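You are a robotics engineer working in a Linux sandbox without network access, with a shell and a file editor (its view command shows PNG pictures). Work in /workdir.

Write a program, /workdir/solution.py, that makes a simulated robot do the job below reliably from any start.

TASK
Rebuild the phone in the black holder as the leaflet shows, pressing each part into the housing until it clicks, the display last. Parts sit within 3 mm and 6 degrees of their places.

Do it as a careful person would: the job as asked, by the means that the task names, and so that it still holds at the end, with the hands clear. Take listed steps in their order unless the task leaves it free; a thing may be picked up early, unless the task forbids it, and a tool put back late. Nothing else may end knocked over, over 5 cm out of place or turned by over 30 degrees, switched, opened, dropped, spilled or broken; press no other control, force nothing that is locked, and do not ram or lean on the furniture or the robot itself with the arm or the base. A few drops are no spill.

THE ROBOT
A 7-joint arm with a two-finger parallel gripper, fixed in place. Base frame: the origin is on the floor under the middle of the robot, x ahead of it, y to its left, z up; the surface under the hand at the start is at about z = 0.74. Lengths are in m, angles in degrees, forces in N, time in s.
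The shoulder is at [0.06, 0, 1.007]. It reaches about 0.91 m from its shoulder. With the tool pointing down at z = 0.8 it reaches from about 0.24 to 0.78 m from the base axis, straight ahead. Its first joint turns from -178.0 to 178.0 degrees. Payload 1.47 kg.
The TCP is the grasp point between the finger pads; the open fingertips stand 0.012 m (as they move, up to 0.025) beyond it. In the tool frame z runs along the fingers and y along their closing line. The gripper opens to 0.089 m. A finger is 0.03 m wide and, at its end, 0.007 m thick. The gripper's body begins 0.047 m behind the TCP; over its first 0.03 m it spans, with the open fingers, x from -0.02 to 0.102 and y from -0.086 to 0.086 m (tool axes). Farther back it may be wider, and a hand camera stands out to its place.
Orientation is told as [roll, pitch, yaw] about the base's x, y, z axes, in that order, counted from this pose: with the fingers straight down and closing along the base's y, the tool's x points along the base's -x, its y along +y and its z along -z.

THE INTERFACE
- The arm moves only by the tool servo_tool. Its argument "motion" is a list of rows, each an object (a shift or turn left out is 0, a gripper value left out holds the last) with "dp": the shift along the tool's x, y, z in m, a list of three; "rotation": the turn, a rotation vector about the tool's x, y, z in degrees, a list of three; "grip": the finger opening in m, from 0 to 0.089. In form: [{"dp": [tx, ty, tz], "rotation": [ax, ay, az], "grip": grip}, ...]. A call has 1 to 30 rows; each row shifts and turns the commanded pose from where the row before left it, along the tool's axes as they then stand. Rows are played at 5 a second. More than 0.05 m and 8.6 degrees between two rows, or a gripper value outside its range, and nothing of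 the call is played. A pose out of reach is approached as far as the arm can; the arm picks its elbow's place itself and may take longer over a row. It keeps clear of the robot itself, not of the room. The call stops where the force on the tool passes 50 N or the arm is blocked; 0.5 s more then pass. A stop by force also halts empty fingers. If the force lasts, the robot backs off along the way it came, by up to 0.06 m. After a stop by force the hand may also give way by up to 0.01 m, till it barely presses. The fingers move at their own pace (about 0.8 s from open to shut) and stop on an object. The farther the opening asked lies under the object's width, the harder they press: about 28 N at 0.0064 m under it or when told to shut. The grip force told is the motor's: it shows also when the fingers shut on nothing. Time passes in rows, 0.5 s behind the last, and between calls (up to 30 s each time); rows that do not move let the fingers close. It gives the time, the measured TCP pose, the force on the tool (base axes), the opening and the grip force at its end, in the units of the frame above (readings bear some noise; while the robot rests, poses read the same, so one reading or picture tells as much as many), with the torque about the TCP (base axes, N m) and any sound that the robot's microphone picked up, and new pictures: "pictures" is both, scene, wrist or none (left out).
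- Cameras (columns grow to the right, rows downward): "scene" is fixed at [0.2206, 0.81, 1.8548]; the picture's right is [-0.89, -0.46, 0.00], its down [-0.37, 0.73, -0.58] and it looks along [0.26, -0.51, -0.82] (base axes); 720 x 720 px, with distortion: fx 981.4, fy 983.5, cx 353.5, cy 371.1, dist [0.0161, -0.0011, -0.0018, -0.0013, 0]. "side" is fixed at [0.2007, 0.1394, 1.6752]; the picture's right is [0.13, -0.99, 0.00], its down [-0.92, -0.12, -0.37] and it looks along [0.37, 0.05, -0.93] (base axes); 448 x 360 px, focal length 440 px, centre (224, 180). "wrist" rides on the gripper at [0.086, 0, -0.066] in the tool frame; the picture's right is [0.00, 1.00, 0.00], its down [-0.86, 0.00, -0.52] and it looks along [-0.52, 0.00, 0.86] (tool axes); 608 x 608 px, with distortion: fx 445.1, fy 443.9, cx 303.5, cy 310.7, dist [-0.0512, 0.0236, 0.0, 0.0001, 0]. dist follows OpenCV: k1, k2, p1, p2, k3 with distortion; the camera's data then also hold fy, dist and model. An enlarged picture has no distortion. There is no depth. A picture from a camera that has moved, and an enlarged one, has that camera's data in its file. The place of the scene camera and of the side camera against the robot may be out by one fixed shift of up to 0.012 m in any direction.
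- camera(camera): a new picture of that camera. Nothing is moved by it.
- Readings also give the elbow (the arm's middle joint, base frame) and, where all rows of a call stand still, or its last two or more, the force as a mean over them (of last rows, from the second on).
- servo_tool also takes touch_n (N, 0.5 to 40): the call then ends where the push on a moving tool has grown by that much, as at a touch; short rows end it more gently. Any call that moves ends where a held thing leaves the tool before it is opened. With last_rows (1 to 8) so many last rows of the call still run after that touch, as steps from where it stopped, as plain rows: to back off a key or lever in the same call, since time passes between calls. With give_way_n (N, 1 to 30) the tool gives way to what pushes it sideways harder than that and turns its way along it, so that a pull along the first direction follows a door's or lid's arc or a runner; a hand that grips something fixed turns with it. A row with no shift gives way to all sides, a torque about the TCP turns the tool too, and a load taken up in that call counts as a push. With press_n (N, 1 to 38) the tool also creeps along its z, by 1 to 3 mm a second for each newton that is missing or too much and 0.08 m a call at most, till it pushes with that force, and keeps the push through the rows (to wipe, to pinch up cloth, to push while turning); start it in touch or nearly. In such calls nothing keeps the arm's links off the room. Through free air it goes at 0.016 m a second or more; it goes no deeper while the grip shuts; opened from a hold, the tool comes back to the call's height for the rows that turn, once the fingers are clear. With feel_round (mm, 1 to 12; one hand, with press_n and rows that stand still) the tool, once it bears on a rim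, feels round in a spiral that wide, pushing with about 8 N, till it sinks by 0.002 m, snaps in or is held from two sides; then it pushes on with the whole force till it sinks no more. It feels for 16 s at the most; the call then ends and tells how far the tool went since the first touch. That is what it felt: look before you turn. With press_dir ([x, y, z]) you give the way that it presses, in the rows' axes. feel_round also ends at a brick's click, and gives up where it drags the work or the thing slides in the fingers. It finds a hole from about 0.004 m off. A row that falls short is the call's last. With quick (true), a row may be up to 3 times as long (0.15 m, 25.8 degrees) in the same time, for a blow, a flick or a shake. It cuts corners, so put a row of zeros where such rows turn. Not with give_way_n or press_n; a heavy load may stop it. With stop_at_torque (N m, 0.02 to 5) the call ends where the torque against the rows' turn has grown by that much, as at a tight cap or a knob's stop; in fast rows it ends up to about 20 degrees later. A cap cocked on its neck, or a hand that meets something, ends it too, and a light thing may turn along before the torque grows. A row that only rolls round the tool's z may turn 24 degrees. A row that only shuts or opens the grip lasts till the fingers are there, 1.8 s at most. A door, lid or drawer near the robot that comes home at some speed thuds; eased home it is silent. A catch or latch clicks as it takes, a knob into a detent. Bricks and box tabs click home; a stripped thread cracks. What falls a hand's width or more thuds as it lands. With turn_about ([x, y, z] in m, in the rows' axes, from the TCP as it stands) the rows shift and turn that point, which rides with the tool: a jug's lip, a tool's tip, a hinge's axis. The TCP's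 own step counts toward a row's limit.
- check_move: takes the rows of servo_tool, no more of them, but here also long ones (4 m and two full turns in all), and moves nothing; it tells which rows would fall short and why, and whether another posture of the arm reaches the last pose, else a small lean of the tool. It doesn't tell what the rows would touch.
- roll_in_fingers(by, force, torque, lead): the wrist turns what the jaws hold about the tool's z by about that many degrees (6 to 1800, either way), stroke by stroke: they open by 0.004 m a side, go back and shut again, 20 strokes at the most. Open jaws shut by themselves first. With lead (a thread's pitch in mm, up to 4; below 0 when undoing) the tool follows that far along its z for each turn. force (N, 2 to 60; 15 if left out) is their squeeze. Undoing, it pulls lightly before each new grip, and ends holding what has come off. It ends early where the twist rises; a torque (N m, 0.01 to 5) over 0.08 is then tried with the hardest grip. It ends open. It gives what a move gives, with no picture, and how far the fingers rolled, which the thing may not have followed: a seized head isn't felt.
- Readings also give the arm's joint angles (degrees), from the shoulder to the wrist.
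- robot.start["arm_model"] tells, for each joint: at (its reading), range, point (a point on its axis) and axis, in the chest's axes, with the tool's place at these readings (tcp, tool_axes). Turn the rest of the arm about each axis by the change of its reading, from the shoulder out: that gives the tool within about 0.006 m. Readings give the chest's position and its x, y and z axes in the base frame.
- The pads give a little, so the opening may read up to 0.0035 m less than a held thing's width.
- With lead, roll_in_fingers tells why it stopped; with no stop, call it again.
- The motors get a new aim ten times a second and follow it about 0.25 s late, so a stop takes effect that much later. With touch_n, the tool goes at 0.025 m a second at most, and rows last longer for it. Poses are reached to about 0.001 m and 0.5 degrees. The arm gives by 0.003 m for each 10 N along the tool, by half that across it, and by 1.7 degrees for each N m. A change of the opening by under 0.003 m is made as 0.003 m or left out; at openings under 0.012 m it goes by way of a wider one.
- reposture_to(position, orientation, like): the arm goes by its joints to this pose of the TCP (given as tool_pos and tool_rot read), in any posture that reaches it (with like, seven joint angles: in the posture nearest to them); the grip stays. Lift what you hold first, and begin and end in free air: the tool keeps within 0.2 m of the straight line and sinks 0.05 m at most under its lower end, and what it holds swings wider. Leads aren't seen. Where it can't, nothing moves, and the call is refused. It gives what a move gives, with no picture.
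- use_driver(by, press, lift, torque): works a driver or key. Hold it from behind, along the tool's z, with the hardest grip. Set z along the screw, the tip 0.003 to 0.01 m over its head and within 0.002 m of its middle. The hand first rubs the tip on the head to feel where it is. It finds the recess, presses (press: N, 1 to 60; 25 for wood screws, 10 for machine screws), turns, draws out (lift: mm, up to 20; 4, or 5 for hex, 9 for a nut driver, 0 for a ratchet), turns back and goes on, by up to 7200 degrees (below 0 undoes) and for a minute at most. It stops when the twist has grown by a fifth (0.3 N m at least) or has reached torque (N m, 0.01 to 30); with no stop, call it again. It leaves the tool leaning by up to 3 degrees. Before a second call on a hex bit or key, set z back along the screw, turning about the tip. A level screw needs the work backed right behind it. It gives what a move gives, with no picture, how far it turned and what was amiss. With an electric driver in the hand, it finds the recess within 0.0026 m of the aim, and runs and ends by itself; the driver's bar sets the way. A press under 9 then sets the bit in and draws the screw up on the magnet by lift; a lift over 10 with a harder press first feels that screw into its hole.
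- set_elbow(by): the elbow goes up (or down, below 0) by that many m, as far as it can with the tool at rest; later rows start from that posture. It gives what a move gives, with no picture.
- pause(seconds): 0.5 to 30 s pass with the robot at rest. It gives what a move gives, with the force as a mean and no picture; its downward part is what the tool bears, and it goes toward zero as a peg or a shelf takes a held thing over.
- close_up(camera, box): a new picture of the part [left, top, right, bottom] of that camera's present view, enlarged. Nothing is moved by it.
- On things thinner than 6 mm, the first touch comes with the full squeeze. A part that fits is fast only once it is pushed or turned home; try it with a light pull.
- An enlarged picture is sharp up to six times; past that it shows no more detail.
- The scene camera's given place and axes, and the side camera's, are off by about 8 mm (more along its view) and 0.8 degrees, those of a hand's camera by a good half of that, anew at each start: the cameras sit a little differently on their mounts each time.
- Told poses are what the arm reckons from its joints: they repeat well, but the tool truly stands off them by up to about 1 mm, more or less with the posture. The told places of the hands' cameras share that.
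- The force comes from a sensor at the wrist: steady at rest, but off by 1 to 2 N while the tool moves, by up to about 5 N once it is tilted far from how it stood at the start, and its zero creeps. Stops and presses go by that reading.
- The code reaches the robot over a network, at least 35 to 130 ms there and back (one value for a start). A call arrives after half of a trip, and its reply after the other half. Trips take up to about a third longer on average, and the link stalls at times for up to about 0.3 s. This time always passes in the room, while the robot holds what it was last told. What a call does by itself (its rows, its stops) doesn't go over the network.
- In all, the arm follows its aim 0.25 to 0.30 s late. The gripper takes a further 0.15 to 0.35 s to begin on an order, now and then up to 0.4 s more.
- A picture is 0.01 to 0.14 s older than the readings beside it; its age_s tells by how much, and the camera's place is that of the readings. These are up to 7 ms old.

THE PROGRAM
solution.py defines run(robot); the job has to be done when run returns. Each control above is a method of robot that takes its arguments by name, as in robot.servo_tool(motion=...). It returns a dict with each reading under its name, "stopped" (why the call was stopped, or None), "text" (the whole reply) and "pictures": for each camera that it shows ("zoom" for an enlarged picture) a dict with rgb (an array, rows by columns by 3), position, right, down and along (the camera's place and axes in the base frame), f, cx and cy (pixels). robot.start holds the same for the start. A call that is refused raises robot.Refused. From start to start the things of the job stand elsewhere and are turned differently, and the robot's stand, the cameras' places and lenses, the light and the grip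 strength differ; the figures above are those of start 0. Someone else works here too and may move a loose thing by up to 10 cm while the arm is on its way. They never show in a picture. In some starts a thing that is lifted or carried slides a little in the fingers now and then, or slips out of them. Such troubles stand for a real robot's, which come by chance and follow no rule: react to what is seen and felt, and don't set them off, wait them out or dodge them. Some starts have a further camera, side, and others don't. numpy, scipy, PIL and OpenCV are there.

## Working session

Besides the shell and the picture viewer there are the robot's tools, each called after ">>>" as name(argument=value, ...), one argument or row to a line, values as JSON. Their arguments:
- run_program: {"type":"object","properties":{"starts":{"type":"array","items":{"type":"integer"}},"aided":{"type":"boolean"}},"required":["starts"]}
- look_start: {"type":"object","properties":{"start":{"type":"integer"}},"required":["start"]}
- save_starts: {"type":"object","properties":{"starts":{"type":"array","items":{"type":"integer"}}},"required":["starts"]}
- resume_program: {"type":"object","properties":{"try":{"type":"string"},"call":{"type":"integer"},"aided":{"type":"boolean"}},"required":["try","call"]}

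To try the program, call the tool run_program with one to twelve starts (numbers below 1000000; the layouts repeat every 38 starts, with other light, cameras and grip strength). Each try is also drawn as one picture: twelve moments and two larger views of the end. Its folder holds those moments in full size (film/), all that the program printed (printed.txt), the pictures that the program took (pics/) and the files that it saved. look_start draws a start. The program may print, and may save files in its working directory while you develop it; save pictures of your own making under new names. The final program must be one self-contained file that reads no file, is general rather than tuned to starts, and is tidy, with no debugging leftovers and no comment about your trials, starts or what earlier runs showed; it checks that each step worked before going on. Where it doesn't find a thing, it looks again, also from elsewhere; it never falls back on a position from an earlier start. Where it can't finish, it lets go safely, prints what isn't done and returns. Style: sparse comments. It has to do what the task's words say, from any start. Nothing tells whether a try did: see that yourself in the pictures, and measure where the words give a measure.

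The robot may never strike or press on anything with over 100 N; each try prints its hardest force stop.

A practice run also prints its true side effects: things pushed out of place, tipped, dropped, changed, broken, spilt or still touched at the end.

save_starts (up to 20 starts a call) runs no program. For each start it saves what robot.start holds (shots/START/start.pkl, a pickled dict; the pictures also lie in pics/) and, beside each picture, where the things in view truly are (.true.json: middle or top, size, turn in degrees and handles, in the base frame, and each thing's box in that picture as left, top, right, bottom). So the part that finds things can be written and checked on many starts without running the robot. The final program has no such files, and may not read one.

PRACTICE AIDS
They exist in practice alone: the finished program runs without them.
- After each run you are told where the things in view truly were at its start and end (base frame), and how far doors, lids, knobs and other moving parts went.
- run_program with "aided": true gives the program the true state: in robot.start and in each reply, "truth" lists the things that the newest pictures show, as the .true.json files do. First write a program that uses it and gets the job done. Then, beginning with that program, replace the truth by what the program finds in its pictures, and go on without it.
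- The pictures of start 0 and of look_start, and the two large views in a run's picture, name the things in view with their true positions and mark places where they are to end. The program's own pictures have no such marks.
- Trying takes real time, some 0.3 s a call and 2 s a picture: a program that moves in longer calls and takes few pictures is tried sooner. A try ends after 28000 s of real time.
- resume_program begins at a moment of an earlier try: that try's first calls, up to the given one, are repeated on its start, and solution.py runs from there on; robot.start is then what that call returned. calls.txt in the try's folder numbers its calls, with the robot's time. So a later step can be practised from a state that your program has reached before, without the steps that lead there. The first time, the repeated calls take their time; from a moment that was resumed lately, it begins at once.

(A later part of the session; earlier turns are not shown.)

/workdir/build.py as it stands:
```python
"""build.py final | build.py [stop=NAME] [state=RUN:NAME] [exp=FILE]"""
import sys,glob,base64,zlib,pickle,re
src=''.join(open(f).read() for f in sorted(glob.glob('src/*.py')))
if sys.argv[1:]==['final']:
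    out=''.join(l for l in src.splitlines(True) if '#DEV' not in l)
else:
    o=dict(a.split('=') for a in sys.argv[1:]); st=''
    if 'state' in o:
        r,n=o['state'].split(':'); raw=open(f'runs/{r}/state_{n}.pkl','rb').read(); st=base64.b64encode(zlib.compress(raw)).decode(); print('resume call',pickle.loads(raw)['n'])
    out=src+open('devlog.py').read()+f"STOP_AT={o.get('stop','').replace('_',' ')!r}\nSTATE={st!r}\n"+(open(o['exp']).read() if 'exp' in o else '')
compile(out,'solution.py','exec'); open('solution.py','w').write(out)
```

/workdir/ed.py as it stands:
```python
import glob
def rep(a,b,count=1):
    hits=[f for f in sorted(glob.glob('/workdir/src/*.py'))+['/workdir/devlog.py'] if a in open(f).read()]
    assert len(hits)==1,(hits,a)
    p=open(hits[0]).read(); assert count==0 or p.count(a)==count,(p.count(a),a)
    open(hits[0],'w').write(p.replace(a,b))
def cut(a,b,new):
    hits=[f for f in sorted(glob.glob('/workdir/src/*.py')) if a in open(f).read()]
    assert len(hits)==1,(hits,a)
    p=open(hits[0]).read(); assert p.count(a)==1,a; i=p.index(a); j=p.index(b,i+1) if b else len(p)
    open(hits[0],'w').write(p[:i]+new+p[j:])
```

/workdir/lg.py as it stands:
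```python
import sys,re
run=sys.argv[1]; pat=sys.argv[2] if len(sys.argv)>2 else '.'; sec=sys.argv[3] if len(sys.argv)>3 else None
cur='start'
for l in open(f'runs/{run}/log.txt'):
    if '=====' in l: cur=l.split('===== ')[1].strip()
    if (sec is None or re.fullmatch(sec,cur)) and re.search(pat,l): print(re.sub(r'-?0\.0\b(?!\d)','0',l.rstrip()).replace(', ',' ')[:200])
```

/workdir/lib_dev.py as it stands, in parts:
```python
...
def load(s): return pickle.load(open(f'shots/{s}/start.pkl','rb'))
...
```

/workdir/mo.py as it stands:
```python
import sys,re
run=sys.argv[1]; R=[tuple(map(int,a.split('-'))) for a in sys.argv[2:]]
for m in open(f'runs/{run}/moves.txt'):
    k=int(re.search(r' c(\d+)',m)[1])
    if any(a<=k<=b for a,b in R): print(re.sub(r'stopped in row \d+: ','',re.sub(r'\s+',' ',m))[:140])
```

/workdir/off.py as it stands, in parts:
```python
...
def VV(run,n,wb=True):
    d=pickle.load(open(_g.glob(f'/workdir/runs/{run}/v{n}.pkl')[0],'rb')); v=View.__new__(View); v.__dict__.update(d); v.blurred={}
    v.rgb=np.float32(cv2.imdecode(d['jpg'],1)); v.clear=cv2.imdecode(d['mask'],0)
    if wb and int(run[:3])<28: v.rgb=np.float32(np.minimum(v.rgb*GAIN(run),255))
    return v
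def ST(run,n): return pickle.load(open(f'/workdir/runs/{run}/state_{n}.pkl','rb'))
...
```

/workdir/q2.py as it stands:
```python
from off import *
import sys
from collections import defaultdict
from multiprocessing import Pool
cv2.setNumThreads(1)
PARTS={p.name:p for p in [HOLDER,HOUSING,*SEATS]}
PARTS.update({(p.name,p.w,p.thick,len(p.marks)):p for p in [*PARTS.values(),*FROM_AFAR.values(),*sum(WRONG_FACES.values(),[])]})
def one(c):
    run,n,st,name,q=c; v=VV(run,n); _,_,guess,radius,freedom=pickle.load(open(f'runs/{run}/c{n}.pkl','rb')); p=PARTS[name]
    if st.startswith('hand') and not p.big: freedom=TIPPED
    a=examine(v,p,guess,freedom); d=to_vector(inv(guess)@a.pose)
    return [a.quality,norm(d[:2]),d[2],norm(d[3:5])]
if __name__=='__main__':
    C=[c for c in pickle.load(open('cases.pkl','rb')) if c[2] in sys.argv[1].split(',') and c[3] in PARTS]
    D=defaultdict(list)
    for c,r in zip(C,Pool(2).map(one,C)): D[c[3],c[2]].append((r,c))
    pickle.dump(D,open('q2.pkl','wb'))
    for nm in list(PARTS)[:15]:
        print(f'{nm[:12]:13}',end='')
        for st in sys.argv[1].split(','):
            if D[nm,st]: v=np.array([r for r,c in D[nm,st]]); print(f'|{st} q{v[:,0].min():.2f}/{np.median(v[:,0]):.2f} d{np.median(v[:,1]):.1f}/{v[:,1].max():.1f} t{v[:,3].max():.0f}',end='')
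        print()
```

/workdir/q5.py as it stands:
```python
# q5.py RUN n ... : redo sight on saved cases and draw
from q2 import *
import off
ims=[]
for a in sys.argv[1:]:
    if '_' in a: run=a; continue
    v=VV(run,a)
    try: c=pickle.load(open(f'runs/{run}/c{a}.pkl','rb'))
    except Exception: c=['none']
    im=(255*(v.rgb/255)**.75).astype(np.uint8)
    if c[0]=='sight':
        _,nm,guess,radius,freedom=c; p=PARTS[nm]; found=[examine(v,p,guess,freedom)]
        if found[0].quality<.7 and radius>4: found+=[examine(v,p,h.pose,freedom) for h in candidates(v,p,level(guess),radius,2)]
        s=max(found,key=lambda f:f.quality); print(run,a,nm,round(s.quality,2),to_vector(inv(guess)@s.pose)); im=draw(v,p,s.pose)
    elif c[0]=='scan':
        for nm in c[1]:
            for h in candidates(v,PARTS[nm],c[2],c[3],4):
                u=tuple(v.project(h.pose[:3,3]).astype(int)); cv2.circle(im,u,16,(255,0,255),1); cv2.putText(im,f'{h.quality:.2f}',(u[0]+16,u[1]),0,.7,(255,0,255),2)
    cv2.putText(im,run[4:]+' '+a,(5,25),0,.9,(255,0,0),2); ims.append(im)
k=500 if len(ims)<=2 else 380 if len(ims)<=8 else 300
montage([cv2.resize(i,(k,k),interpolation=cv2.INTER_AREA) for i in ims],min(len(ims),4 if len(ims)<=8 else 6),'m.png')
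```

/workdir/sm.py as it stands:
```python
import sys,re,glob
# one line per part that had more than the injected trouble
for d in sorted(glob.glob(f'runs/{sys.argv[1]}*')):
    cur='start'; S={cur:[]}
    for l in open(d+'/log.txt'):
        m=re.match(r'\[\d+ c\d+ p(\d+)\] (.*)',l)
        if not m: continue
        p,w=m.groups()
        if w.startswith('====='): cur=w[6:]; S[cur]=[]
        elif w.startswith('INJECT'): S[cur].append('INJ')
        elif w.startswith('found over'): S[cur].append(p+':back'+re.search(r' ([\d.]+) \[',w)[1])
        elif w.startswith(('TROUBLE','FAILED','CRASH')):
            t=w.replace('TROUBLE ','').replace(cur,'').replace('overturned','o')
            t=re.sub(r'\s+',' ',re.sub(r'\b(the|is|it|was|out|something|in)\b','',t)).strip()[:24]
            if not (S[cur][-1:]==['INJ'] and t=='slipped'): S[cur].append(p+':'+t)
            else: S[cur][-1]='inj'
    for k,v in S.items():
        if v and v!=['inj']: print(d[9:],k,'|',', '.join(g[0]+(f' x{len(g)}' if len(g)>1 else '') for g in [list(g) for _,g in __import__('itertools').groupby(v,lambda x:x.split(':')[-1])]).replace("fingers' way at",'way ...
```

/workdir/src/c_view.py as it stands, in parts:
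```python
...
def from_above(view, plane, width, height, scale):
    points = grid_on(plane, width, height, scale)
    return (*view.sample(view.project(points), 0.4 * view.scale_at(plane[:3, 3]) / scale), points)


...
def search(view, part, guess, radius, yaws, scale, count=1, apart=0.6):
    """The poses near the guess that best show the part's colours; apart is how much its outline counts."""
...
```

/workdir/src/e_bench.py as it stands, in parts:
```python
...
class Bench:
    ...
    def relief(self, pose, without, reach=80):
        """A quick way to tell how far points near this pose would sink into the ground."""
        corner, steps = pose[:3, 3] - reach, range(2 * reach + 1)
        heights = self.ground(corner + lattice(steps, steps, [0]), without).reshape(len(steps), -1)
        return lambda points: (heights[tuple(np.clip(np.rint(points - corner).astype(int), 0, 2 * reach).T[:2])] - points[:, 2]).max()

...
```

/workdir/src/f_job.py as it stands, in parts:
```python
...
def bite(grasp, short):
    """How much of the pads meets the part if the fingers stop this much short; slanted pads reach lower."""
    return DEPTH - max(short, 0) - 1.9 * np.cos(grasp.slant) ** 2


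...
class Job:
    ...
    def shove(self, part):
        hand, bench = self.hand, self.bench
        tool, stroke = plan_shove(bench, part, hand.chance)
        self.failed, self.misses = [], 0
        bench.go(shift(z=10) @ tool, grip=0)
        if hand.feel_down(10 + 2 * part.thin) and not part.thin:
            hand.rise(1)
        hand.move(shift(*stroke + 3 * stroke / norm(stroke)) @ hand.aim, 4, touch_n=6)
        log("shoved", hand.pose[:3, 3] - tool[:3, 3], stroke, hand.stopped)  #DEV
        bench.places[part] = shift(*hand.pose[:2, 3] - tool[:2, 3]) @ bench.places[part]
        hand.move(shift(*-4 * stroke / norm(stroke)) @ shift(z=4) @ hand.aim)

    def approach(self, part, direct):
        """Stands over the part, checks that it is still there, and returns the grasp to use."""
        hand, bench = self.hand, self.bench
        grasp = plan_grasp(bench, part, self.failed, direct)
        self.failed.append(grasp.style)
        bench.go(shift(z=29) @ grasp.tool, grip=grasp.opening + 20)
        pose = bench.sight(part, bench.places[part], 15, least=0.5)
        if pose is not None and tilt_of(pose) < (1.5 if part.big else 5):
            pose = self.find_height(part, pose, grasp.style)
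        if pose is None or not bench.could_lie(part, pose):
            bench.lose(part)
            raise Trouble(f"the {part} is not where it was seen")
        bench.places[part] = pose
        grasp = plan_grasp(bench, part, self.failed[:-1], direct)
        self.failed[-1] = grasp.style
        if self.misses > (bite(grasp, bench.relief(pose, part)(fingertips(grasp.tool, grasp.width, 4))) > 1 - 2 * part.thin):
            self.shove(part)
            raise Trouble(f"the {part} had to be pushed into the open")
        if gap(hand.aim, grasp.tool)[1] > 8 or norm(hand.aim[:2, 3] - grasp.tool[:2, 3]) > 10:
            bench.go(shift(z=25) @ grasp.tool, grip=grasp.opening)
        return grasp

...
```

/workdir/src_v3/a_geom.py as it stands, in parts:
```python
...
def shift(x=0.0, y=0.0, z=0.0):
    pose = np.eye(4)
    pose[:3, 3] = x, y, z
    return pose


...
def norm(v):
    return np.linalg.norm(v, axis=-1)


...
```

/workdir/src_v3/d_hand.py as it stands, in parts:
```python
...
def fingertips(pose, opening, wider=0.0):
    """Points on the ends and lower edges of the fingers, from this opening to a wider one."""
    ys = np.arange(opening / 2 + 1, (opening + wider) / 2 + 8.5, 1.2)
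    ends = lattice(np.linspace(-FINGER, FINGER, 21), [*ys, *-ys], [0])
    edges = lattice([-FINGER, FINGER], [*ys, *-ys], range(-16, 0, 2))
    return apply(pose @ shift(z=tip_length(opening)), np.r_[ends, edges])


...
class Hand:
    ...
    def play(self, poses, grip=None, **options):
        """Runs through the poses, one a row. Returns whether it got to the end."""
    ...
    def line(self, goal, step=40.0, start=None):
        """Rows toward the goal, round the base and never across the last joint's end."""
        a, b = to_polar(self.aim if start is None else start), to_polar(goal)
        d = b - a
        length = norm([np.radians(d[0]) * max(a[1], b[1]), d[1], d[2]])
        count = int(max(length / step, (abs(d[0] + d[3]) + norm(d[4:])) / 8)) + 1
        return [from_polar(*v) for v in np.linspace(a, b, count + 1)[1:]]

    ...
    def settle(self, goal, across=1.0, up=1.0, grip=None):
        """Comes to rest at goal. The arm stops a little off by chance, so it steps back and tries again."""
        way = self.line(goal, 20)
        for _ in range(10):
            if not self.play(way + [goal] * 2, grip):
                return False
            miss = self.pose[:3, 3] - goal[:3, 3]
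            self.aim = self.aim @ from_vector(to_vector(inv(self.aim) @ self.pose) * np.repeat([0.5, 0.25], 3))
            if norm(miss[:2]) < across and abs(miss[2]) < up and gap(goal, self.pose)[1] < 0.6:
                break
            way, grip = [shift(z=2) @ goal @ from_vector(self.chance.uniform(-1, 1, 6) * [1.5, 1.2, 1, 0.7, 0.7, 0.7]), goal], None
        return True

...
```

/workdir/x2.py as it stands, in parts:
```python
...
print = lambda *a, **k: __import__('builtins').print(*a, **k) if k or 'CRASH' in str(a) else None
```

```bash
cd /workdir && python sm.py 034; python lg.py 034_start35 "shove|CRASH|Error"
```

```text
start35 display0 | 10:way display, 11:display had to be pushed, 12:display gone
start35 display1 | 24:way display, 25:display had to be pushed, 27:way display, 28:display had to be pushed, 29:display gone, 33:way display, 34:display had to be pushed, 37:display slipped
start35 display3 | 54:way display, 55:display had to be pushed
start35 display4 | 62:display slipped, 65:display had to be pushed
[125 c96 p11] shove display [644.37 104.75 748.01 -9.47 -10.06 -92.22] [[51.89 [-9.57 -82.25 21.44] [-0.22 89.99 -1.0]]]
[140 c101 p11] shoved [94.24 -3.37 -0.15] [89.91 -4.0 0] None
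[231 c165 p25] shove display [643.9 97.84 747.33 -11.46 -9.52 -93.78] [[67.31 [7.46 -82.13 27.6] [6.16 29.34 -1.07]]]
[243 c170 p25] shoved [31.86 -10.06 0.27] [28.79 -8.44 0] None
[287 c202 p28] shove display [672.11 104.99 746.26 -8.88 -8.44 -87.4] [[82.41 [7.81 -82.16 28.67] [0.12 70 0.6]]]
[301 c207 p28] shoved [72.16 2.99 0.17] [69.95 2.75 0] None
[358 c246 p34] shove display [715.79 107.93 743.14 -3.91 -2.53 -89.53] [[84.91 [-9.39 -74.12 26.25] [0.01 10 0.15]]]
[370 c251 p34] shoved [13.3 -0.42 -0.39] [10 0.07 0] None
[499 c345 p55] shove display [648.89 121.89 751.01 9.37 9.28 -90.09] [[11.91 [0.94 -82.2 24.09] [0 70 -0.01]]]
[513 c350 p55] shoved [73.12 -0.38 -0.1] [70 -0.54 0] None
[590 c405 p65] shove display [648.48 118.05 750.81 8.29 8.43 -92.27] [[16.75 [0.92 -74.17 24.49] [-0.08 80 0.45]]]
[606 c410 p65] shoved [83.36 -3.47 -0.4] [79.92 -3.53 0] None
```

```bash
cd /workdir && python q5.py 034_start35 11 12 25 26 33 35 55 65; python mo.py 034_start35 99-102 168-171 205-208
```

```text
034_start35 11 ('display', 60, 4.6, 3) 0.71 [-0.94 -0.77  0.65 -0.   -0.    0.2 ]
034_start35 12 ('display', 60, 4.6, 3) 0.06 [-0.66  2.22  0.76  4.48  1.8  -2.13]
034_start35 25 ('display', 60, 4.6, 3) 0.86 [-0.02  0.2  -0.21 -0.   -0.   -0.04]
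034_start35 26 ('display', 60, 4.6, 3) 0.94 [-17.1   -5.49   2.88   1.64   2.01   6.43]
034_start35 33 ('display', 60, 4.6, 3) 0.83 [-0.32 -0.56 -1.38 -0.7  -4.1  -0.  ]
034_start35 35 ('display', 60, 4.6, 3) 0.87 [ 0.18 -3.89 -0.16  0.    0.   -0.05]
034_start35 55 ('display', 60, 4.6, 3) 0.75 [-0.68 -0.4  -0.11  0.01  0.34  0.02]
034_start35 65 ('display', 60, 4.6, 3) 0.86 [-0.65  0.15  0.65  0.83  0.28  0.19]
[131.9 c99] [562.9 117.9 778.5] tip 754.81 tw -16 F [ 0.23 -0.05 -0.01] g 0.0 22.5 [ 10 25 3 118 -1 37 16] 
[134.8 c100] [563.5 118.1 769.3] tip 745.58 tw -16 F [-0.1 0.1 -0.1] g 0.0 22.6 [ 11 26 3 118 -1 36 16] 
[140.2 c101] [656.9 114.8 769.3] tip 745.61 tw -13 F [-0.1 -0.1 0.2] g 0.0 22.5 [ 9 40 2 93 -1 46 14] 
[141.1 c102] [652.4 114.7 772.7] tip 749.01 tw -14 F [0.3 0. 0. ] g 0.0 22.8 [ 9 39 2 95 -1 46 14] 
[237.9 c168] [562. 96.6 785.3] tip 761.66 tw -15 F [ 0.43 0.16 -0.64] g 0.0 20.9 [ 4 23 7 119 -5 38 18] 
[240.8 c169] [561.8 96.8 775.3] tip 751.66 tw -15 F [ 0.6 0.1 -0.6] g 0.0 21.4 [ 4 25 7 119 -5 36 19] 
[243.3 c170] [593.3 86.3 775.2] tip 751.56 tw -13 F [ 0.2 0. -0.5] g 0.0 20.8 [ 3 29 6 112 -5 39 17] 
[244.2 c171] [589.3 88.6 779.2] tip 755.56 tw -14 F [ 0.3 0.1 -0.3] g 0.0 20.2 [ 4 28 6 113 -5 39 17] 
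[293.5 c205] [590.3 93.7 784.4] tip 760.74 tw -8 F [ 0.4 0.26 -0.57] g 0.0 23.2 [ 1 28 9 112 -7 40 12] 
[296.4 c206] [590.5 93.5 774.6] tip 750.94 tw -8 F [ 0.5 0.1 -0.5] g 0.0 22.6 [ 1 29 9 112 -7 39 12] 
[300.9 c207] [662.5 96.8 775.1] tip 751.44 tw -7 F [ 0.4 0.1 -0.5] g 0.0 23.2 [ 2 40 8 92 -7 47 11] 
[301.8 c208] [658.4 96.8 778.1] tip 754.44 tw -7 F [ 0.7 0.1 -0.5] g 0.0 23.1 [ 2 40 8 94 -7 47 11] 
```

View /workdir/m.png

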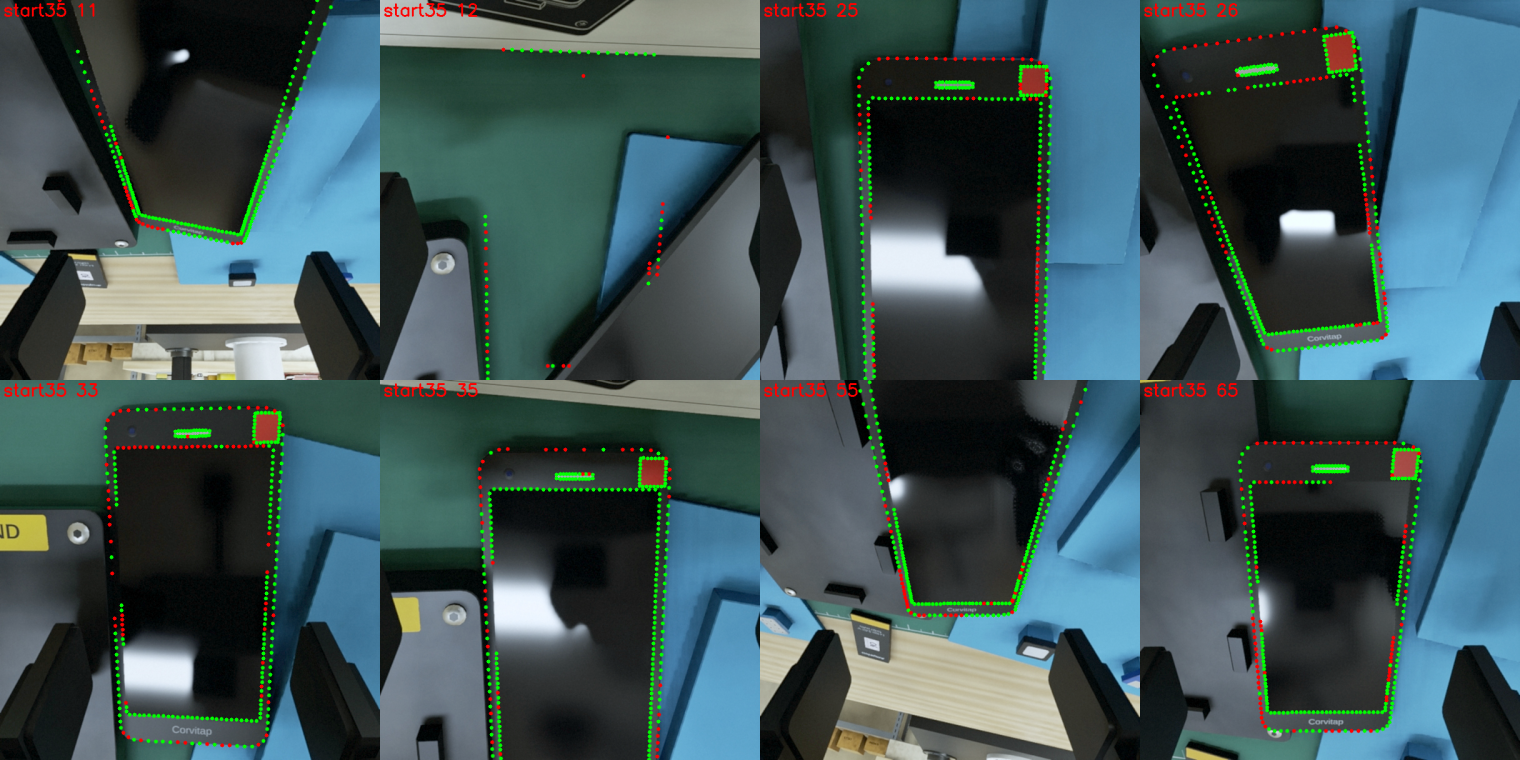

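```bash
cd /workdir && python lg.py 034_start35 "plan|depth|TROUB" "display1|display4" | cut -c1-120; python - <<'E'
import re
for m in open('/workdir/runs/034_start35/moves.txt'):
    f=[float(x) for x in re.search(r'F \[(.*?)\]',m)[1].split()]
    if max(map(abs,f[:2]))>2 or abs(f[2])>3.5: print(re.sub(r'\s+',' ',m)[:130])
E
```

```text
[208 c148 p22] plan display [401.09 [90 27.0 12 1 5]] [643.14 99.25 746.02 -10.34 -9.01 -93.91]
[213 c151 p23] plan display [93.62 [90 27.0 18 1 5]] [643.62 97.82 747.17 -10.97 -8.78 -93.82]
[224 c159 p24] depth -0.74 -2.44 [0.4 -1.6 0.9]
[224 c159 p24] TROUBLE something is in the fingers' way at the display
[227 c161 p24] plan display [148.61 [90 27.0 24 1 5]] [643.71 97.89 747.55 -11.47 -9.51 -93.73]
[231 c165 p25] plan display [155.2 [90 27.0 24 1 5]] [643.9 97.84 747.33 -11.46 -9.52 -93.78]
[244 c171 p25] TROUBLE the display had to be pushed into the open
[247 c173 p25] plan display [45.02 [90 -27.0 0 1 5]] [675.76 87.78 747.33 -11.46 -9.52 -93.78]
[252 c177 p26] plan display [427.94 [90 -27.0 18 0 10]] [671.57 105.45 746.23 -8.88 -8.44 -87.35]
[278 c194 p27] depth -5.34 -7.05 [0 -0.5 2.6]
[278 c194 p27] TROUBLE something is in the fingers' way at the display
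[280 c196 p27] plan display [439.6 [90 0 18 0 10]] [672.09 104.97 746.32 -8.88 -8.45 -87.44]
[287 c202 p28] plan display [441.44 [90 0 18 0 10]] [672.11 104.99 746.26 -8.88 -8.44 -87.4]
[302 c208 p28] TROUBLE the display had to be pushed into the open
[304 c210 p28] plan display [66.34 [90 18.0 24 0.5 10]] [744.27 107.97 746.26 -8.88 -8.44 -87.4]
[314 c215 p29] TROUBLE the display is not where it was seen
[323 c222 p31] plan display [382.81 [90 -27.0 18 1 10]] [716.0 107.68 741.92 0 0 -89.73]
[328 c225 p32] plan display [293.43 [90 -27.0 18 1 10]] [716.58 107.39 744.79 0 0 -89.62]
[347 c239 p33] depth -5.13 -6.84 [-0.6 -0.4 1.8]
[347 c239 p33] TROUBLE something is in the fingers' way at the display
[350 c241 p33] plan display [443.68 [90 -18.0 0 1 5]] [716.02 107.7 743.39 -3.77 -2.68 -89.58]
[358 c246 p34] plan display [448.0 [90 -18.0 0 1 5]] [715.79 107.93 743.14 -3.91 -2.53 -89.53]
[371 c252 p34] TROUBLE the display had to be pushed into the open
[373 c254 p34] plan display [36.65 [90 27.0 18 1 10]] [729.09 107.51 743.14 -3.91 -2.53 -89.53]
[385 c259 p35] plan display [173.83 [90 27.0 24 0 10]] [725.26 107.29 743.03 -3.82 -2.71 -89.56]
[392 c264 p36] depth 0.84 -0.73 [1.2 0.8 0.3]
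[401 c270 p37] TROUBLE the display slipped out
[408 c276 p39] plan display [226.99 [90 0 0 1 5]] [648.74 138.27 753.74 15.16 15.97 -91.2]
[413 c279 p40] plan display [193.94 [90 9.0 -12 1 5]] [648.48 138.41 754.73 15.46 16.04 -91.11]
[425 c287 p41] depth 2.65 0.82 [0 0.2 0.3]
[559 c383 p60] plan display [212.49 [90 -27.0 0 1 5]] [650.13 117.25 749.79 8.2 8.45 -92.61]
[564 c386 p61] plan display [177.62 [90 -27.0 0 1 5]] [648.17 118.6 750.91 8.2 8.45 -92.59]
[573 c392 p62] depth 0.98 -0.92 [-0.1 -0.1 0.3]
[577 c395 p62] TROUBLE the display slipped out
[585 c402 p64] plan display [209.29 [90 -9.0 6 1 5]] [648.27 117.54 750.08 7.42 8.9 -92.4]
[590 c405 p65] plan display [200.17 [90 -9.0 6 1 5]] [648.48 118.05 750.81 8.29 8.43 -92.27]
[607 c411 p65] TROUBLE the display had to be pushed into the open
[609 c413 p65] plan display [25.2 [90 9.0 18 1 10]] [731.84 114.57 750.81 8.29 8.43 -92.27]
[621 c418 p66] plan display [27.69 [90 18.0 18 1 10]] [728.06 110.78 749.95 7.4 7.58 -92.43]
[629 c424 p67] depth 4.55 2.59 [0.21 0.2 -0.37]
[643 c434 p68] plan housing [0.08 [90 0 0 1 10]] [645.43 291.09 753.21 -0.64 -0.52 -88.32]
[648 c438 p69] plan housing [0.08 [90 0 0 1 10]] [644.73 291.3 752.94 -0.64 -0.52 -88.18]
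[657 c444 p70] depth 4.45 2.4 [0.52 0.27 -0.36]
[104.0 c81] [679. 104.9 776.3] tip 754.44 tw -12 F [-1.47 -0.12 3.53] g 69.5 1.4 [ 13 36 -3 108 -6 19 19] 
[105.5 c82] [679.2 105.5 775.8] tip 754.15 tw -12 F [-2.03 0.4 4.87] g 70.0 1.8 [ 13 36 -3 107 -6 20 19] 
[107.0 c83] [679.2 104.7 775.9] tip 753.98 tw -13 F [-0.89 0.61 5.22] g 70.0 1.2 [ 12 36 -2 107 -6 20 19] 
[108.5 c84] [679. 104.8 775.8] tip 753.91 tw -13 F [-0.58 0.93 6.64] g 70.4 2.5 [ 13 36 -3 108 -6 19 20] 
[110.0 c85] [679.2 104.9 775.7] tip 754.01 tw -13 F [-0.86 1.47 7.37] g 70.4 3.3 [ 13 36 -3 107 -6 20 19] 
[111.4 c86] [679.4 104.6 775.7] tip 753.85 tw -12 F [-0.68 1.39 8.35] g 70.4 2.7 [ 12 36 -2 108 -6 19 19] 
[112.9 c87] [679.3 105. 775.6] tip 753.94 tw -12 F [-0.24 1.91 9.31] g 70.7 3.2 [ 13 36 -3 108 -6 19 19] 
[114.4 c88] [679.5 105.4 775.3] tip 753.92 tw -13 F [-0.11 2.14 10.16] g 71.2 3.9 [ 13 36 -3 107 -7 19 20] 
[115.9 c89] [679.1 104.5 775.4] tip 753.67 tw -13 F [ 0.33 2.66 10.92] g 70.7 4.4 [ 13 36 -3 108 -6 19 19] 
[215.1 c152] [677.6 105.2 784.6] tip 754.05 tw -12 F [-0.31 1.82 4.22] g 66.0 1.4 [ 18 36 -6 103 -28 30 39] 
[216.6 c153] [677.6 104.4 784.9] tip 754.39 tw -12 F [0.76 2.37 6.55] g 66.0 2.6 [ 18 36 -6 103 -28 29 39] 
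[262.5 c184] [651.5 108.1 775.6] tip 754.02 tw -8 F [-1.49 0.19 4.13] g 70.7 1.4 [ 6 32 5 114 -14 17 20] 
[264.0 c185] [651.8 107.3 775.3] tip 753.48 tw -8 F [-1.72 0.89 5.76] g 70.7 2.6 [ 5 32 5 114 -14 16 19] 
[265.5 c186] [652.4 108.1 774.9] tip 753.36 tw -8 F [-1.85 1.4 7.28] g 71.2 3.7 [ 6 32 4 114 -14 16 20] 
[266.9 c187] [652.8 107.2 775.4] tip 753.89 tw -8 F [-1.51 1.66 7.89] g 71.2 3.5 [ 5 32 5 114 -14 16 19] 
[268.5 c188] [652.5 106.3 775.3] tip 753.69 tw -8 F [-0.82 2.05 8.9 ] g 71.2 3.7 [ 5 32 5 114 -14 16 19] 
[270.0 c189] [652.6 107.8 775. ] tip 753.59 tw -8 F [-1.19 2.66 10.02] g 71.6 4.3 [ 6 32 4 114 -14 16 20] 
[271.5 c190] [652.7 107.4 775. ] tip 753.58 tw -8 F [-1.03 2.89 11.32] g 72.1 4.6 [ 6 32 4 114 -14 16 20] 
[273.0 c191] [652.2 106.7 775.2] tip 753.85 tw -8 F [ 0.16 3.29 12.27] g 72.1 5.0 [ 6 32 4 114 -14 16 20] 
[274.7 c192] [652.8 107.6 774.6] tip 753.18 tw -8 F [ 0.05 3.38 13.13] g 72.1 5.5 [ 5 32 5 114 -14 16 19] 
[276.2 c193] [652.8 107.1 774.9] tip 753.71 tw -8 F [ 0.12 4.57 14.04] g 72.4 6.4 [ 6 32 4 114 -14 16 20] 
[333.9 c230] [695. 111.2 778.3] tip 754.08 tw -9 F [-0.11 1.04 4.94] g 70.7 1.8 [ 11 38 -1 102 -16 23 24] 
[335.3 c231] [695.2 111.1 778.1] tip 754.02 tw -9 F [0.46 1.25 5.81] g 70.7 1.9 [ 11 38 0 102 -16 23 23] 
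[336.8 c232] [695.2 111.1 778.1] tip 754.03 tw -9 F [0.2 1.78 7.08] g 71.2 2.5 [ 11 38 -1 102 -16 24 24] 
[338.3 c233] [695.2 111.1 777.9] tip 753.88 tw -9 F [0.36 2.32 8.17] g 71.2 3.7 [ 11 38 0 102 -16 23 24] 
[339.8 c234] [695. 111.1 777.8] tip 753.77 tw -9 F [0.93 2.6 9.13] g 71.2 3.7 [ 11 38 -1 102 -16 23 24] 
[341.3 c235] [694.9 111.3 777.7] tip 753.69 tw -9 F [ 0.98 3.1 10.53] g 71.6 3.8 [ 11 38 -1 102 -16 23 24] 
[342.8 c236] [694.7 110.3 778. ] tip 754.19 tw -9 F [ 1.88 3.17 10.71] g 71.6 3.2 [ 11 38 0 102 -16 23 24] 
[344.2 c237] [694.8 111.5 777.2] tip 753.51 tw -9 F [ 1.71 4.74 11.83] g 72.1 5.1 [ 11 38 0 102 -16 23 24] 
[345.7 c238] [694.9 111.3 777.3] tip 753.49 tw -9 F [ 1.5 5.05 12.95] g 72.1 5.1 [ 11 38 -1 102 -16 23 24] 
[393.4 c265] [757.4 107.1 769.4] tip 746.87 tw -9 F [2.8 0.2 0.7] g 69.5 0.1 [ 9 47 0 91 -10 18 18] 
[575.7 c394] [621.6 118.4 776.3] tip 748.77 tw -14 F [-0.65 1.97 3.82] g 57.6 2.5 [ 16 34 -8 105 23 42 -5] 
```

View /workdir/runs/034_start35/film.png

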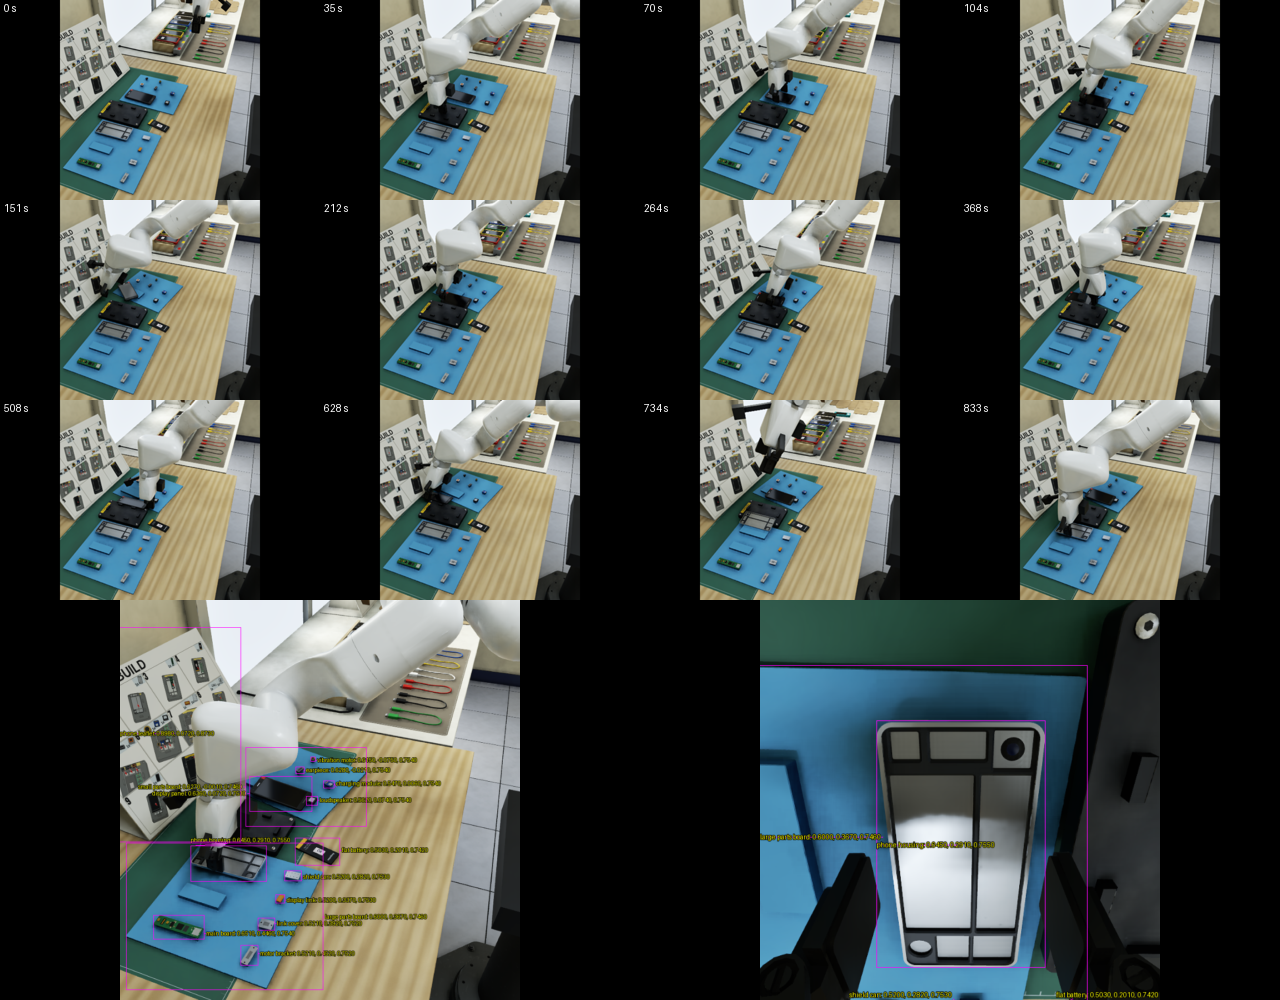

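```bash
cd /workdir && cat > ov.py <<'E'
# ov.py RUN : top views of all hunts round the holder
from q2 import *
import glob
run=sys.argv[1]; H=ST(sys.argv[2],'housing')['holder']; ims=[]
for n in sorted(int(f.split('/c')[-1][:-4]) for f in glob.glob(f'runs/{run}/c*.pkl')):
    if pickle.load(open(f'runs/{run}/c{n}.pkl','rb'))[0]=='scan':
        im=np.uint8(from_above(VV(run,n),H@shift(z=8),420,330,0.8)[0]); cv2.putText(im,str(n),(5,25),0,.9,(255,0,0),2); ims.append(im)
ims=ims[:15]; ims+=[0*ims[0]]*(-len(ims)%5)
cv2.imwrite('m.png',np.vstack([np.hstack(ims[i:i+5]) for i in range(0,len(ims),5)])[...,::-1])
E
python ov.py 034_start35 032_start35
```

```text
(no output)
```

View /workdir/m.png

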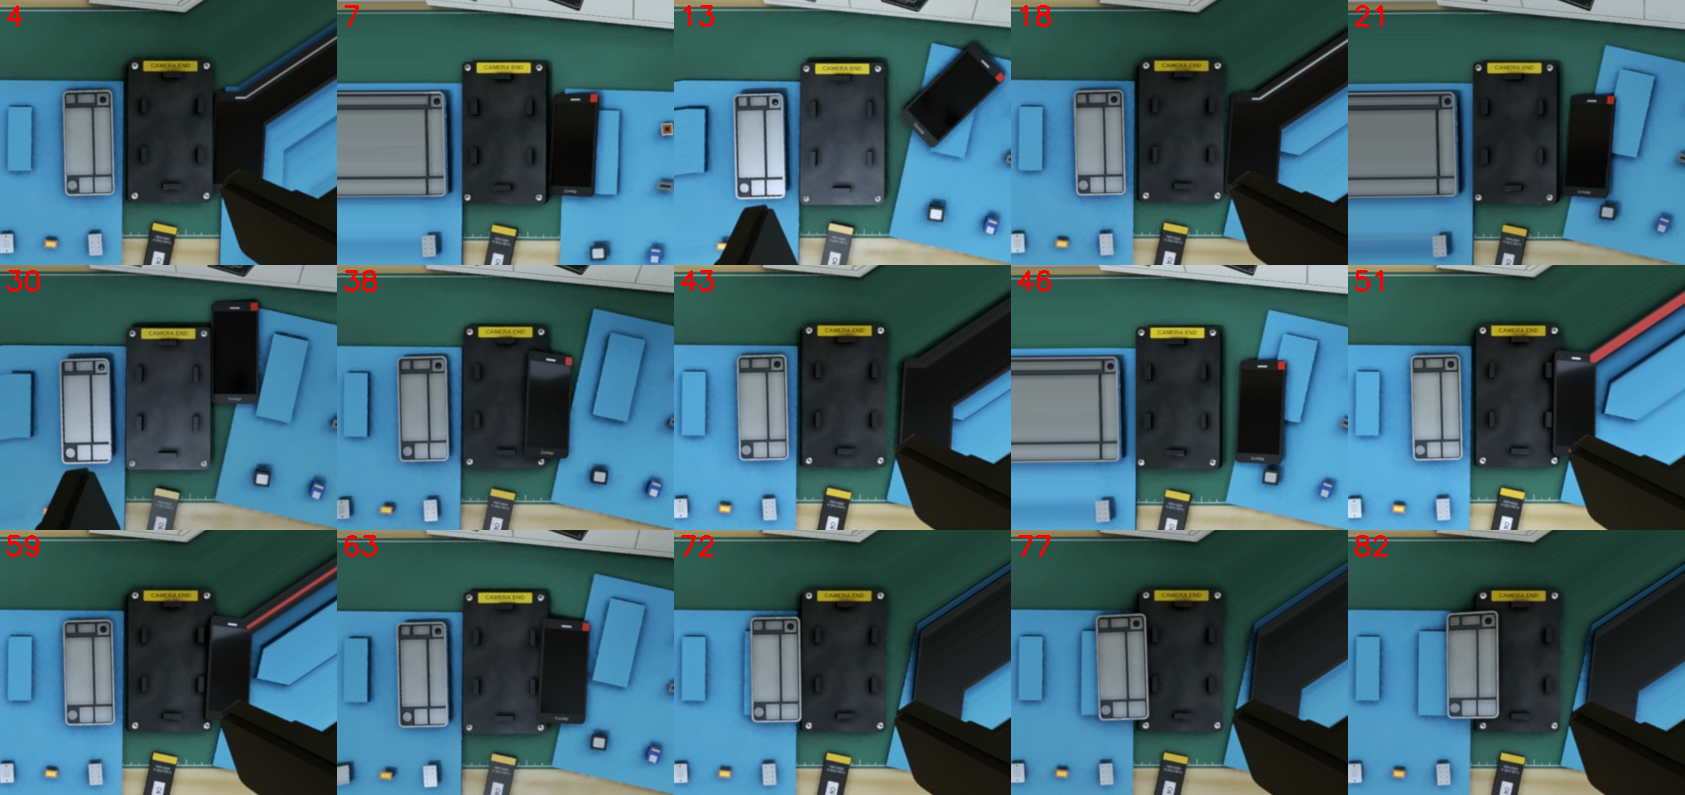

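```bash
cd /workdir && python - <<'E'
from ed import *
rep('''        way = self.line(goal, 20)
        for _ in range(10):
            if not self.play(way + [goal] * 2, grip):
                return False
''','''        way, force = self.line(goal, 20), self.force
        for _ in range(10):
            if not self.play(way + [goal] * 2, grip) or self.force[2] > force[2] + 4:
                return False
''')
rep('''        if self.misses > (bite(grasp, bench.relief(pose, part)(fingertips(grasp.tool, grasp.width, 4))) > 1 - 2 * part.thin):
''','''        short = bench.relief(pose, part)(fingertips(grasp.tool, grasp.width, 4))
        if bite(grasp, short) < 1.5 * (self.misses - part.thin) - 0.5:
''')
rep('''        self.failed, self.misses = [], 0
''','''        way = stroke / norm(stroke)
        self.failed, self.misses = [], 0
''')
rep("shift(*stroke + 3 * stroke / norm(stroke))","shift(*way * min(norm(stroke) + 6, 48))")
rep("shift(*-4 * stroke / norm(stroke))","shift(*-4 * way)")
E
python build.py state=032_start3:housing exp=x2.py
```

```text
resume call 68
```

>>> resume_program(
  try="032_start3",
  call=68,
)

```text
start 3: the program ran to its end; ended at 861 s after 509 calls; force stops 0; side effects: none; picture: runs/035_start3/film.png
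truly, at the start (base frame, m): phone housing middle [0.444, -0.525, 0.755], turned 161.0 degrees; main board middle [0.587, -0.585, 0.754], turned 161.0 degrees; flat battery middle [0.304, -0.666, 0.742], turned 89.0 degrees; main camera middle [0.007, -0.544, 0.754], turned 159.0 degrees; earpiece middle [0.039, -0.482, 0.754], turned 149.0 degrees; selfie camera middle [-0.042, -0.519, 0.754], turned 148.0 degrees; loudspeaker middle [0.149, -0.442, 0.754], turned 158.0 degrees; charging module middle [0.087, -0.41, 0.754], turned 147.0 degrees; vibration motor middle [-0.01, -0.457, 0.754], turned 153.0 degrees; shield can middle [0.48, -0.404, 0.753], turned 163.0 degrees; display link middle [0.531, -0.424, 0.753], turned 154.0 degrees; link cover middle [0.582, -0.444, 0.752], turned 162.0 degrees; motor bracket middle [0.638, -0.466, 0.752], turned 155.0 degrees; display panel middle [0.094, -0.555, 0.752], turned 151.0 degrees
truly, at the end (base frame, m): phone housing middle [0.444, -0.525, 0.755], turned 161.0 degrees; main board middle [0.587, -0.585, 0.754], turned 161.0 degrees; flat battery middle [0.349, -0.36, 0.742], turned -150.0 degrees; main camera middle [0.007, -0.544, 0.754], turned 159.0 degrees; earpiece middle [0.039, -0.482, 0.754], turned 149.0 degrees; selfie camera middle [-0.042, -0.519, 0.754], turned 148.0 degrees; loudspeaker middle [0.149, -0.442, 0.754], turned 158.0 degrees; charging module middle [0.087, -0.41, 0.754], turned 147.0 degrees; vibration motor middle [-0.01, -0.457, 0.754], turned 153.0 degrees; shield can middle [0.48, -0.404, 0.753], turned 163.0 degrees; display link middle [0.531, -0.424, 0.753], turned 154.0 degrees; link cover middle [0.582, -0.444, 0.752], turned 162.0 degrees; motor bracket middle [0.638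, -0.466, 0.752], turned 155.0 degrees; display panel middle [0.093, -0.554, 0.752], turned 151.0 degrees; large parts board middle [0.53, -0.51, 0.746], turned 159.0 degrees; phone leaflet middle [0.304, -0.793, 0.873], turned 179.0 degrees
```

```bash
cd /workdir && python sm.py 035; python lg.py 035_start3 "shove|CRASH|Error"; sed -i "s/=='scan':/=='scan' and not any(f'p{n+1}] sight' in l and 'found' not in l and not any(f'p{n+1}] found' in k for k in open(f'runs\/{run}\/log.txt')) for l in open(f'runs\/{run}\/log.txt')):/" ov.py; python ov.py 035_start3 032_start3; python build.py state=032_start30:housing exp=x2.py
```

```text
start3 display0 | 9:display had to be pushed x2
start3 display1 | 22:display had to be pushed
start3 display2 | 31:display gone
start3 display3 | 42:display had to be pushed x2
start3 housing4 | 89:housing had to be pushed x2
[149 c102 p9] shove display [229.41 -563.27 751.32 32.35 0.24 -176.77] [[72.89 [1.68 -82.19 24.01] [-0.01 10 0.02]]]
[164 c108 p9] shoved [0.37 -16.22 0.27] [0.05 -10 0] None
[178 c115 p10] shove display [229.89 -576.08 750.99 32.35 0.23 -176.76] [[74.47 [1.68 -82.19 24.0] [-0.01 10 0.01]]]
[188 c120 p10] shoved [-0.1 -16.31 0.01] [0.06 -10 0] None
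[285 c187 p22] shove display [218.06 -564.97 751.26 -30 2.32 168.41] [[78.63 [47.74 0 14.41] [-9.18 2.08 -3.38]]]
[299 c193 p22] shoved [14.68 -6.55 0.34] [9.33 -3.6 0] None
[403 c269 p42] shove display [230.23 -562.58 751.48 32.43 0.17 -176.96] [[72.19 [10.09 -74.19 20.81] [-0.01 10 0.01]]]
[416 c274 p42] shoved [0.37 -16.3 0.01] [0.02 -10 0] None
[426 c281 p43] shove display [229.92 -574.62 751.02 32.41 0.14 -176.86] [[72.18 [1.66 -82.2 23.96] [0 10 0.01]]]
[437 c286 p43] shoved [-0.4 -15.87 0.12] [0.04 -10 0] None
[785 c535 p89] shove housing [374.62 -546.02 750.53 13.27 0.52 170.28] [[24.22 [-1.01 73.89 25.92] [14.58 -68.46 -0.98]]]
[804 c541 p89] shoved [-2.35 47.3 0.65] [-3.48 69.91 0] None
[813 c548 p90] shove housing [381.17 -503.37 750.49 10.3 1.22 165.11] [[13.46 [-0.9 73.81 26.69] [6.3 -29.33 0.13]]]
[828 c553 p90] shoved [1.09 36.1 0.82] [1.3 29.97 0] None
resume call 69
```

```bash
cd /workdir; ls runs | tail -3; python lg.py 035_start3 "plan|depth|TROUB|FAIL" "display0|display1|display3" | cut -c1-120
```

```text
033_start8
034_start35
035_start3
[141 c98 p8] plan display [184.02 [90 0 -18 0.5 10]] [230.02 -562.75 748.88 33.12 -0.56 -176.82]
[149 c102 p9] plan display [101.27 [90 0 12 1 5]] [229.41 -563.27 751.32 32.35 0.24 -176.77]
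[165 c109 p9] TROUBLE the display had to be pushed into the open
[168 c111 p9] plan display [102.58 [90 -18.0 12 1 5]] [229.78 -579.48 751.32 32.35 0.24 -176.77]
[178 c115 p10] plan display [113.1 [90 -18.0 12 1 5]] [229.89 -576.08 750.99 32.35 0.23 -176.76]
[189 c121 p10] TROUBLE the display had to be pushed into the open
[192 c123 p10] plan display [114.51 [90 -27.0 12 1 5]] [229.79 -592.38 750.99 32.35 0.23 -176.76]
[197 c127 p11] plan display [114.85 [90 18.0 18 0.5 10]] [229.12 -589.05 751.15 32.4 0.63 -174.52]
[214 c138 p12] depth 4.24 2.52 [0.09 -0.15 -0.32]
[235 c149 p13] plan display [0.19 [90 0 0 1 10]] [230.42 -339.73 741.06 0 0 135.22]
[240 c154 p14] plan display [0.19 [90 0 0 1 10]] [230.39 -339.41 741.06 0 0 134.67]
[250 c162 p15] depth 4.27 2.37 [0.35 -0.08 0.44]
[277 c182 p21] plan display [144.83 [90 0 0 1 5]] [218.06 -564.43 749.74 -30.63 2.2 168.25]
[285 c187 p22] plan display [90.22 [90 0 0 1 5]] [218.06 -564.97 751.26 -30 2.32 168.41]
[300 c194 p22] TROUBLE the display had to be pushed into the open
[302 c196 p22] plan display [91.67 [90 0 6 1 5]] [232.75 -571.52 751.26 -30 2.32 168.41]
[309 c200 p23] plan display [78.46 [90 -27.0 0 1 5]] [231.49 -566.42 751.96 -32.63 -0.45 175.84]
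[321 c208 p24] depth 3.68 1.78 [0.7 0.2 1.0]
[395 c265 p41] plan display [179.97 [90 0 -18 0.5 10]] [230.29 -562.06 749.01 -33.28 0.67 176.74]
[403 c269 p42] plan display [96.95 [90 0 12 1 5]] [230.23 -562.58 751.48 32.43 0.17 -176.96]
[416 c275 p42] TROUBLE the display had to be pushed into the open
[419 c277 p42] plan display [98.33 [90 -18.0 12 1 5]] [230.59 -578.88 751.48 32.43 0.17 -176.96]
[426 c281 p43] plan display [112.61 [90 -9.0 12 1 5]] [229.92 -574.62 751.02 32.41 0.14 -176.86]
[438 c287 p43] TROUBLE the display had to be pushed into the open
[440 c289 p43] plan display [114.77 [90 -27.0 12 1 5]] [229.52 -590.49 751.02 32.41 0.14 -176.86]
[446 c293 p44] plan display [112.3 [90 18.0 18 0.5 10]] [229.84 -587.45 751.21 32.22 0.82 -173.84]
[460 c303 p45] depth 4.7 2.58 [0.08 0.28 0.02]
[480 c314 p46] plan display [0.19 [90 0 0 1 10]] [230.81 -339.38 741.06 0 0 135.22]
[485 c319 p47] plan display [0.19 [90 0 0 1 10]] [230.3 -338.63 741.06 0 0 134.5]
[494 c325 p48] depth 3.95 2.05 [0.37 0.09 0.66]
```

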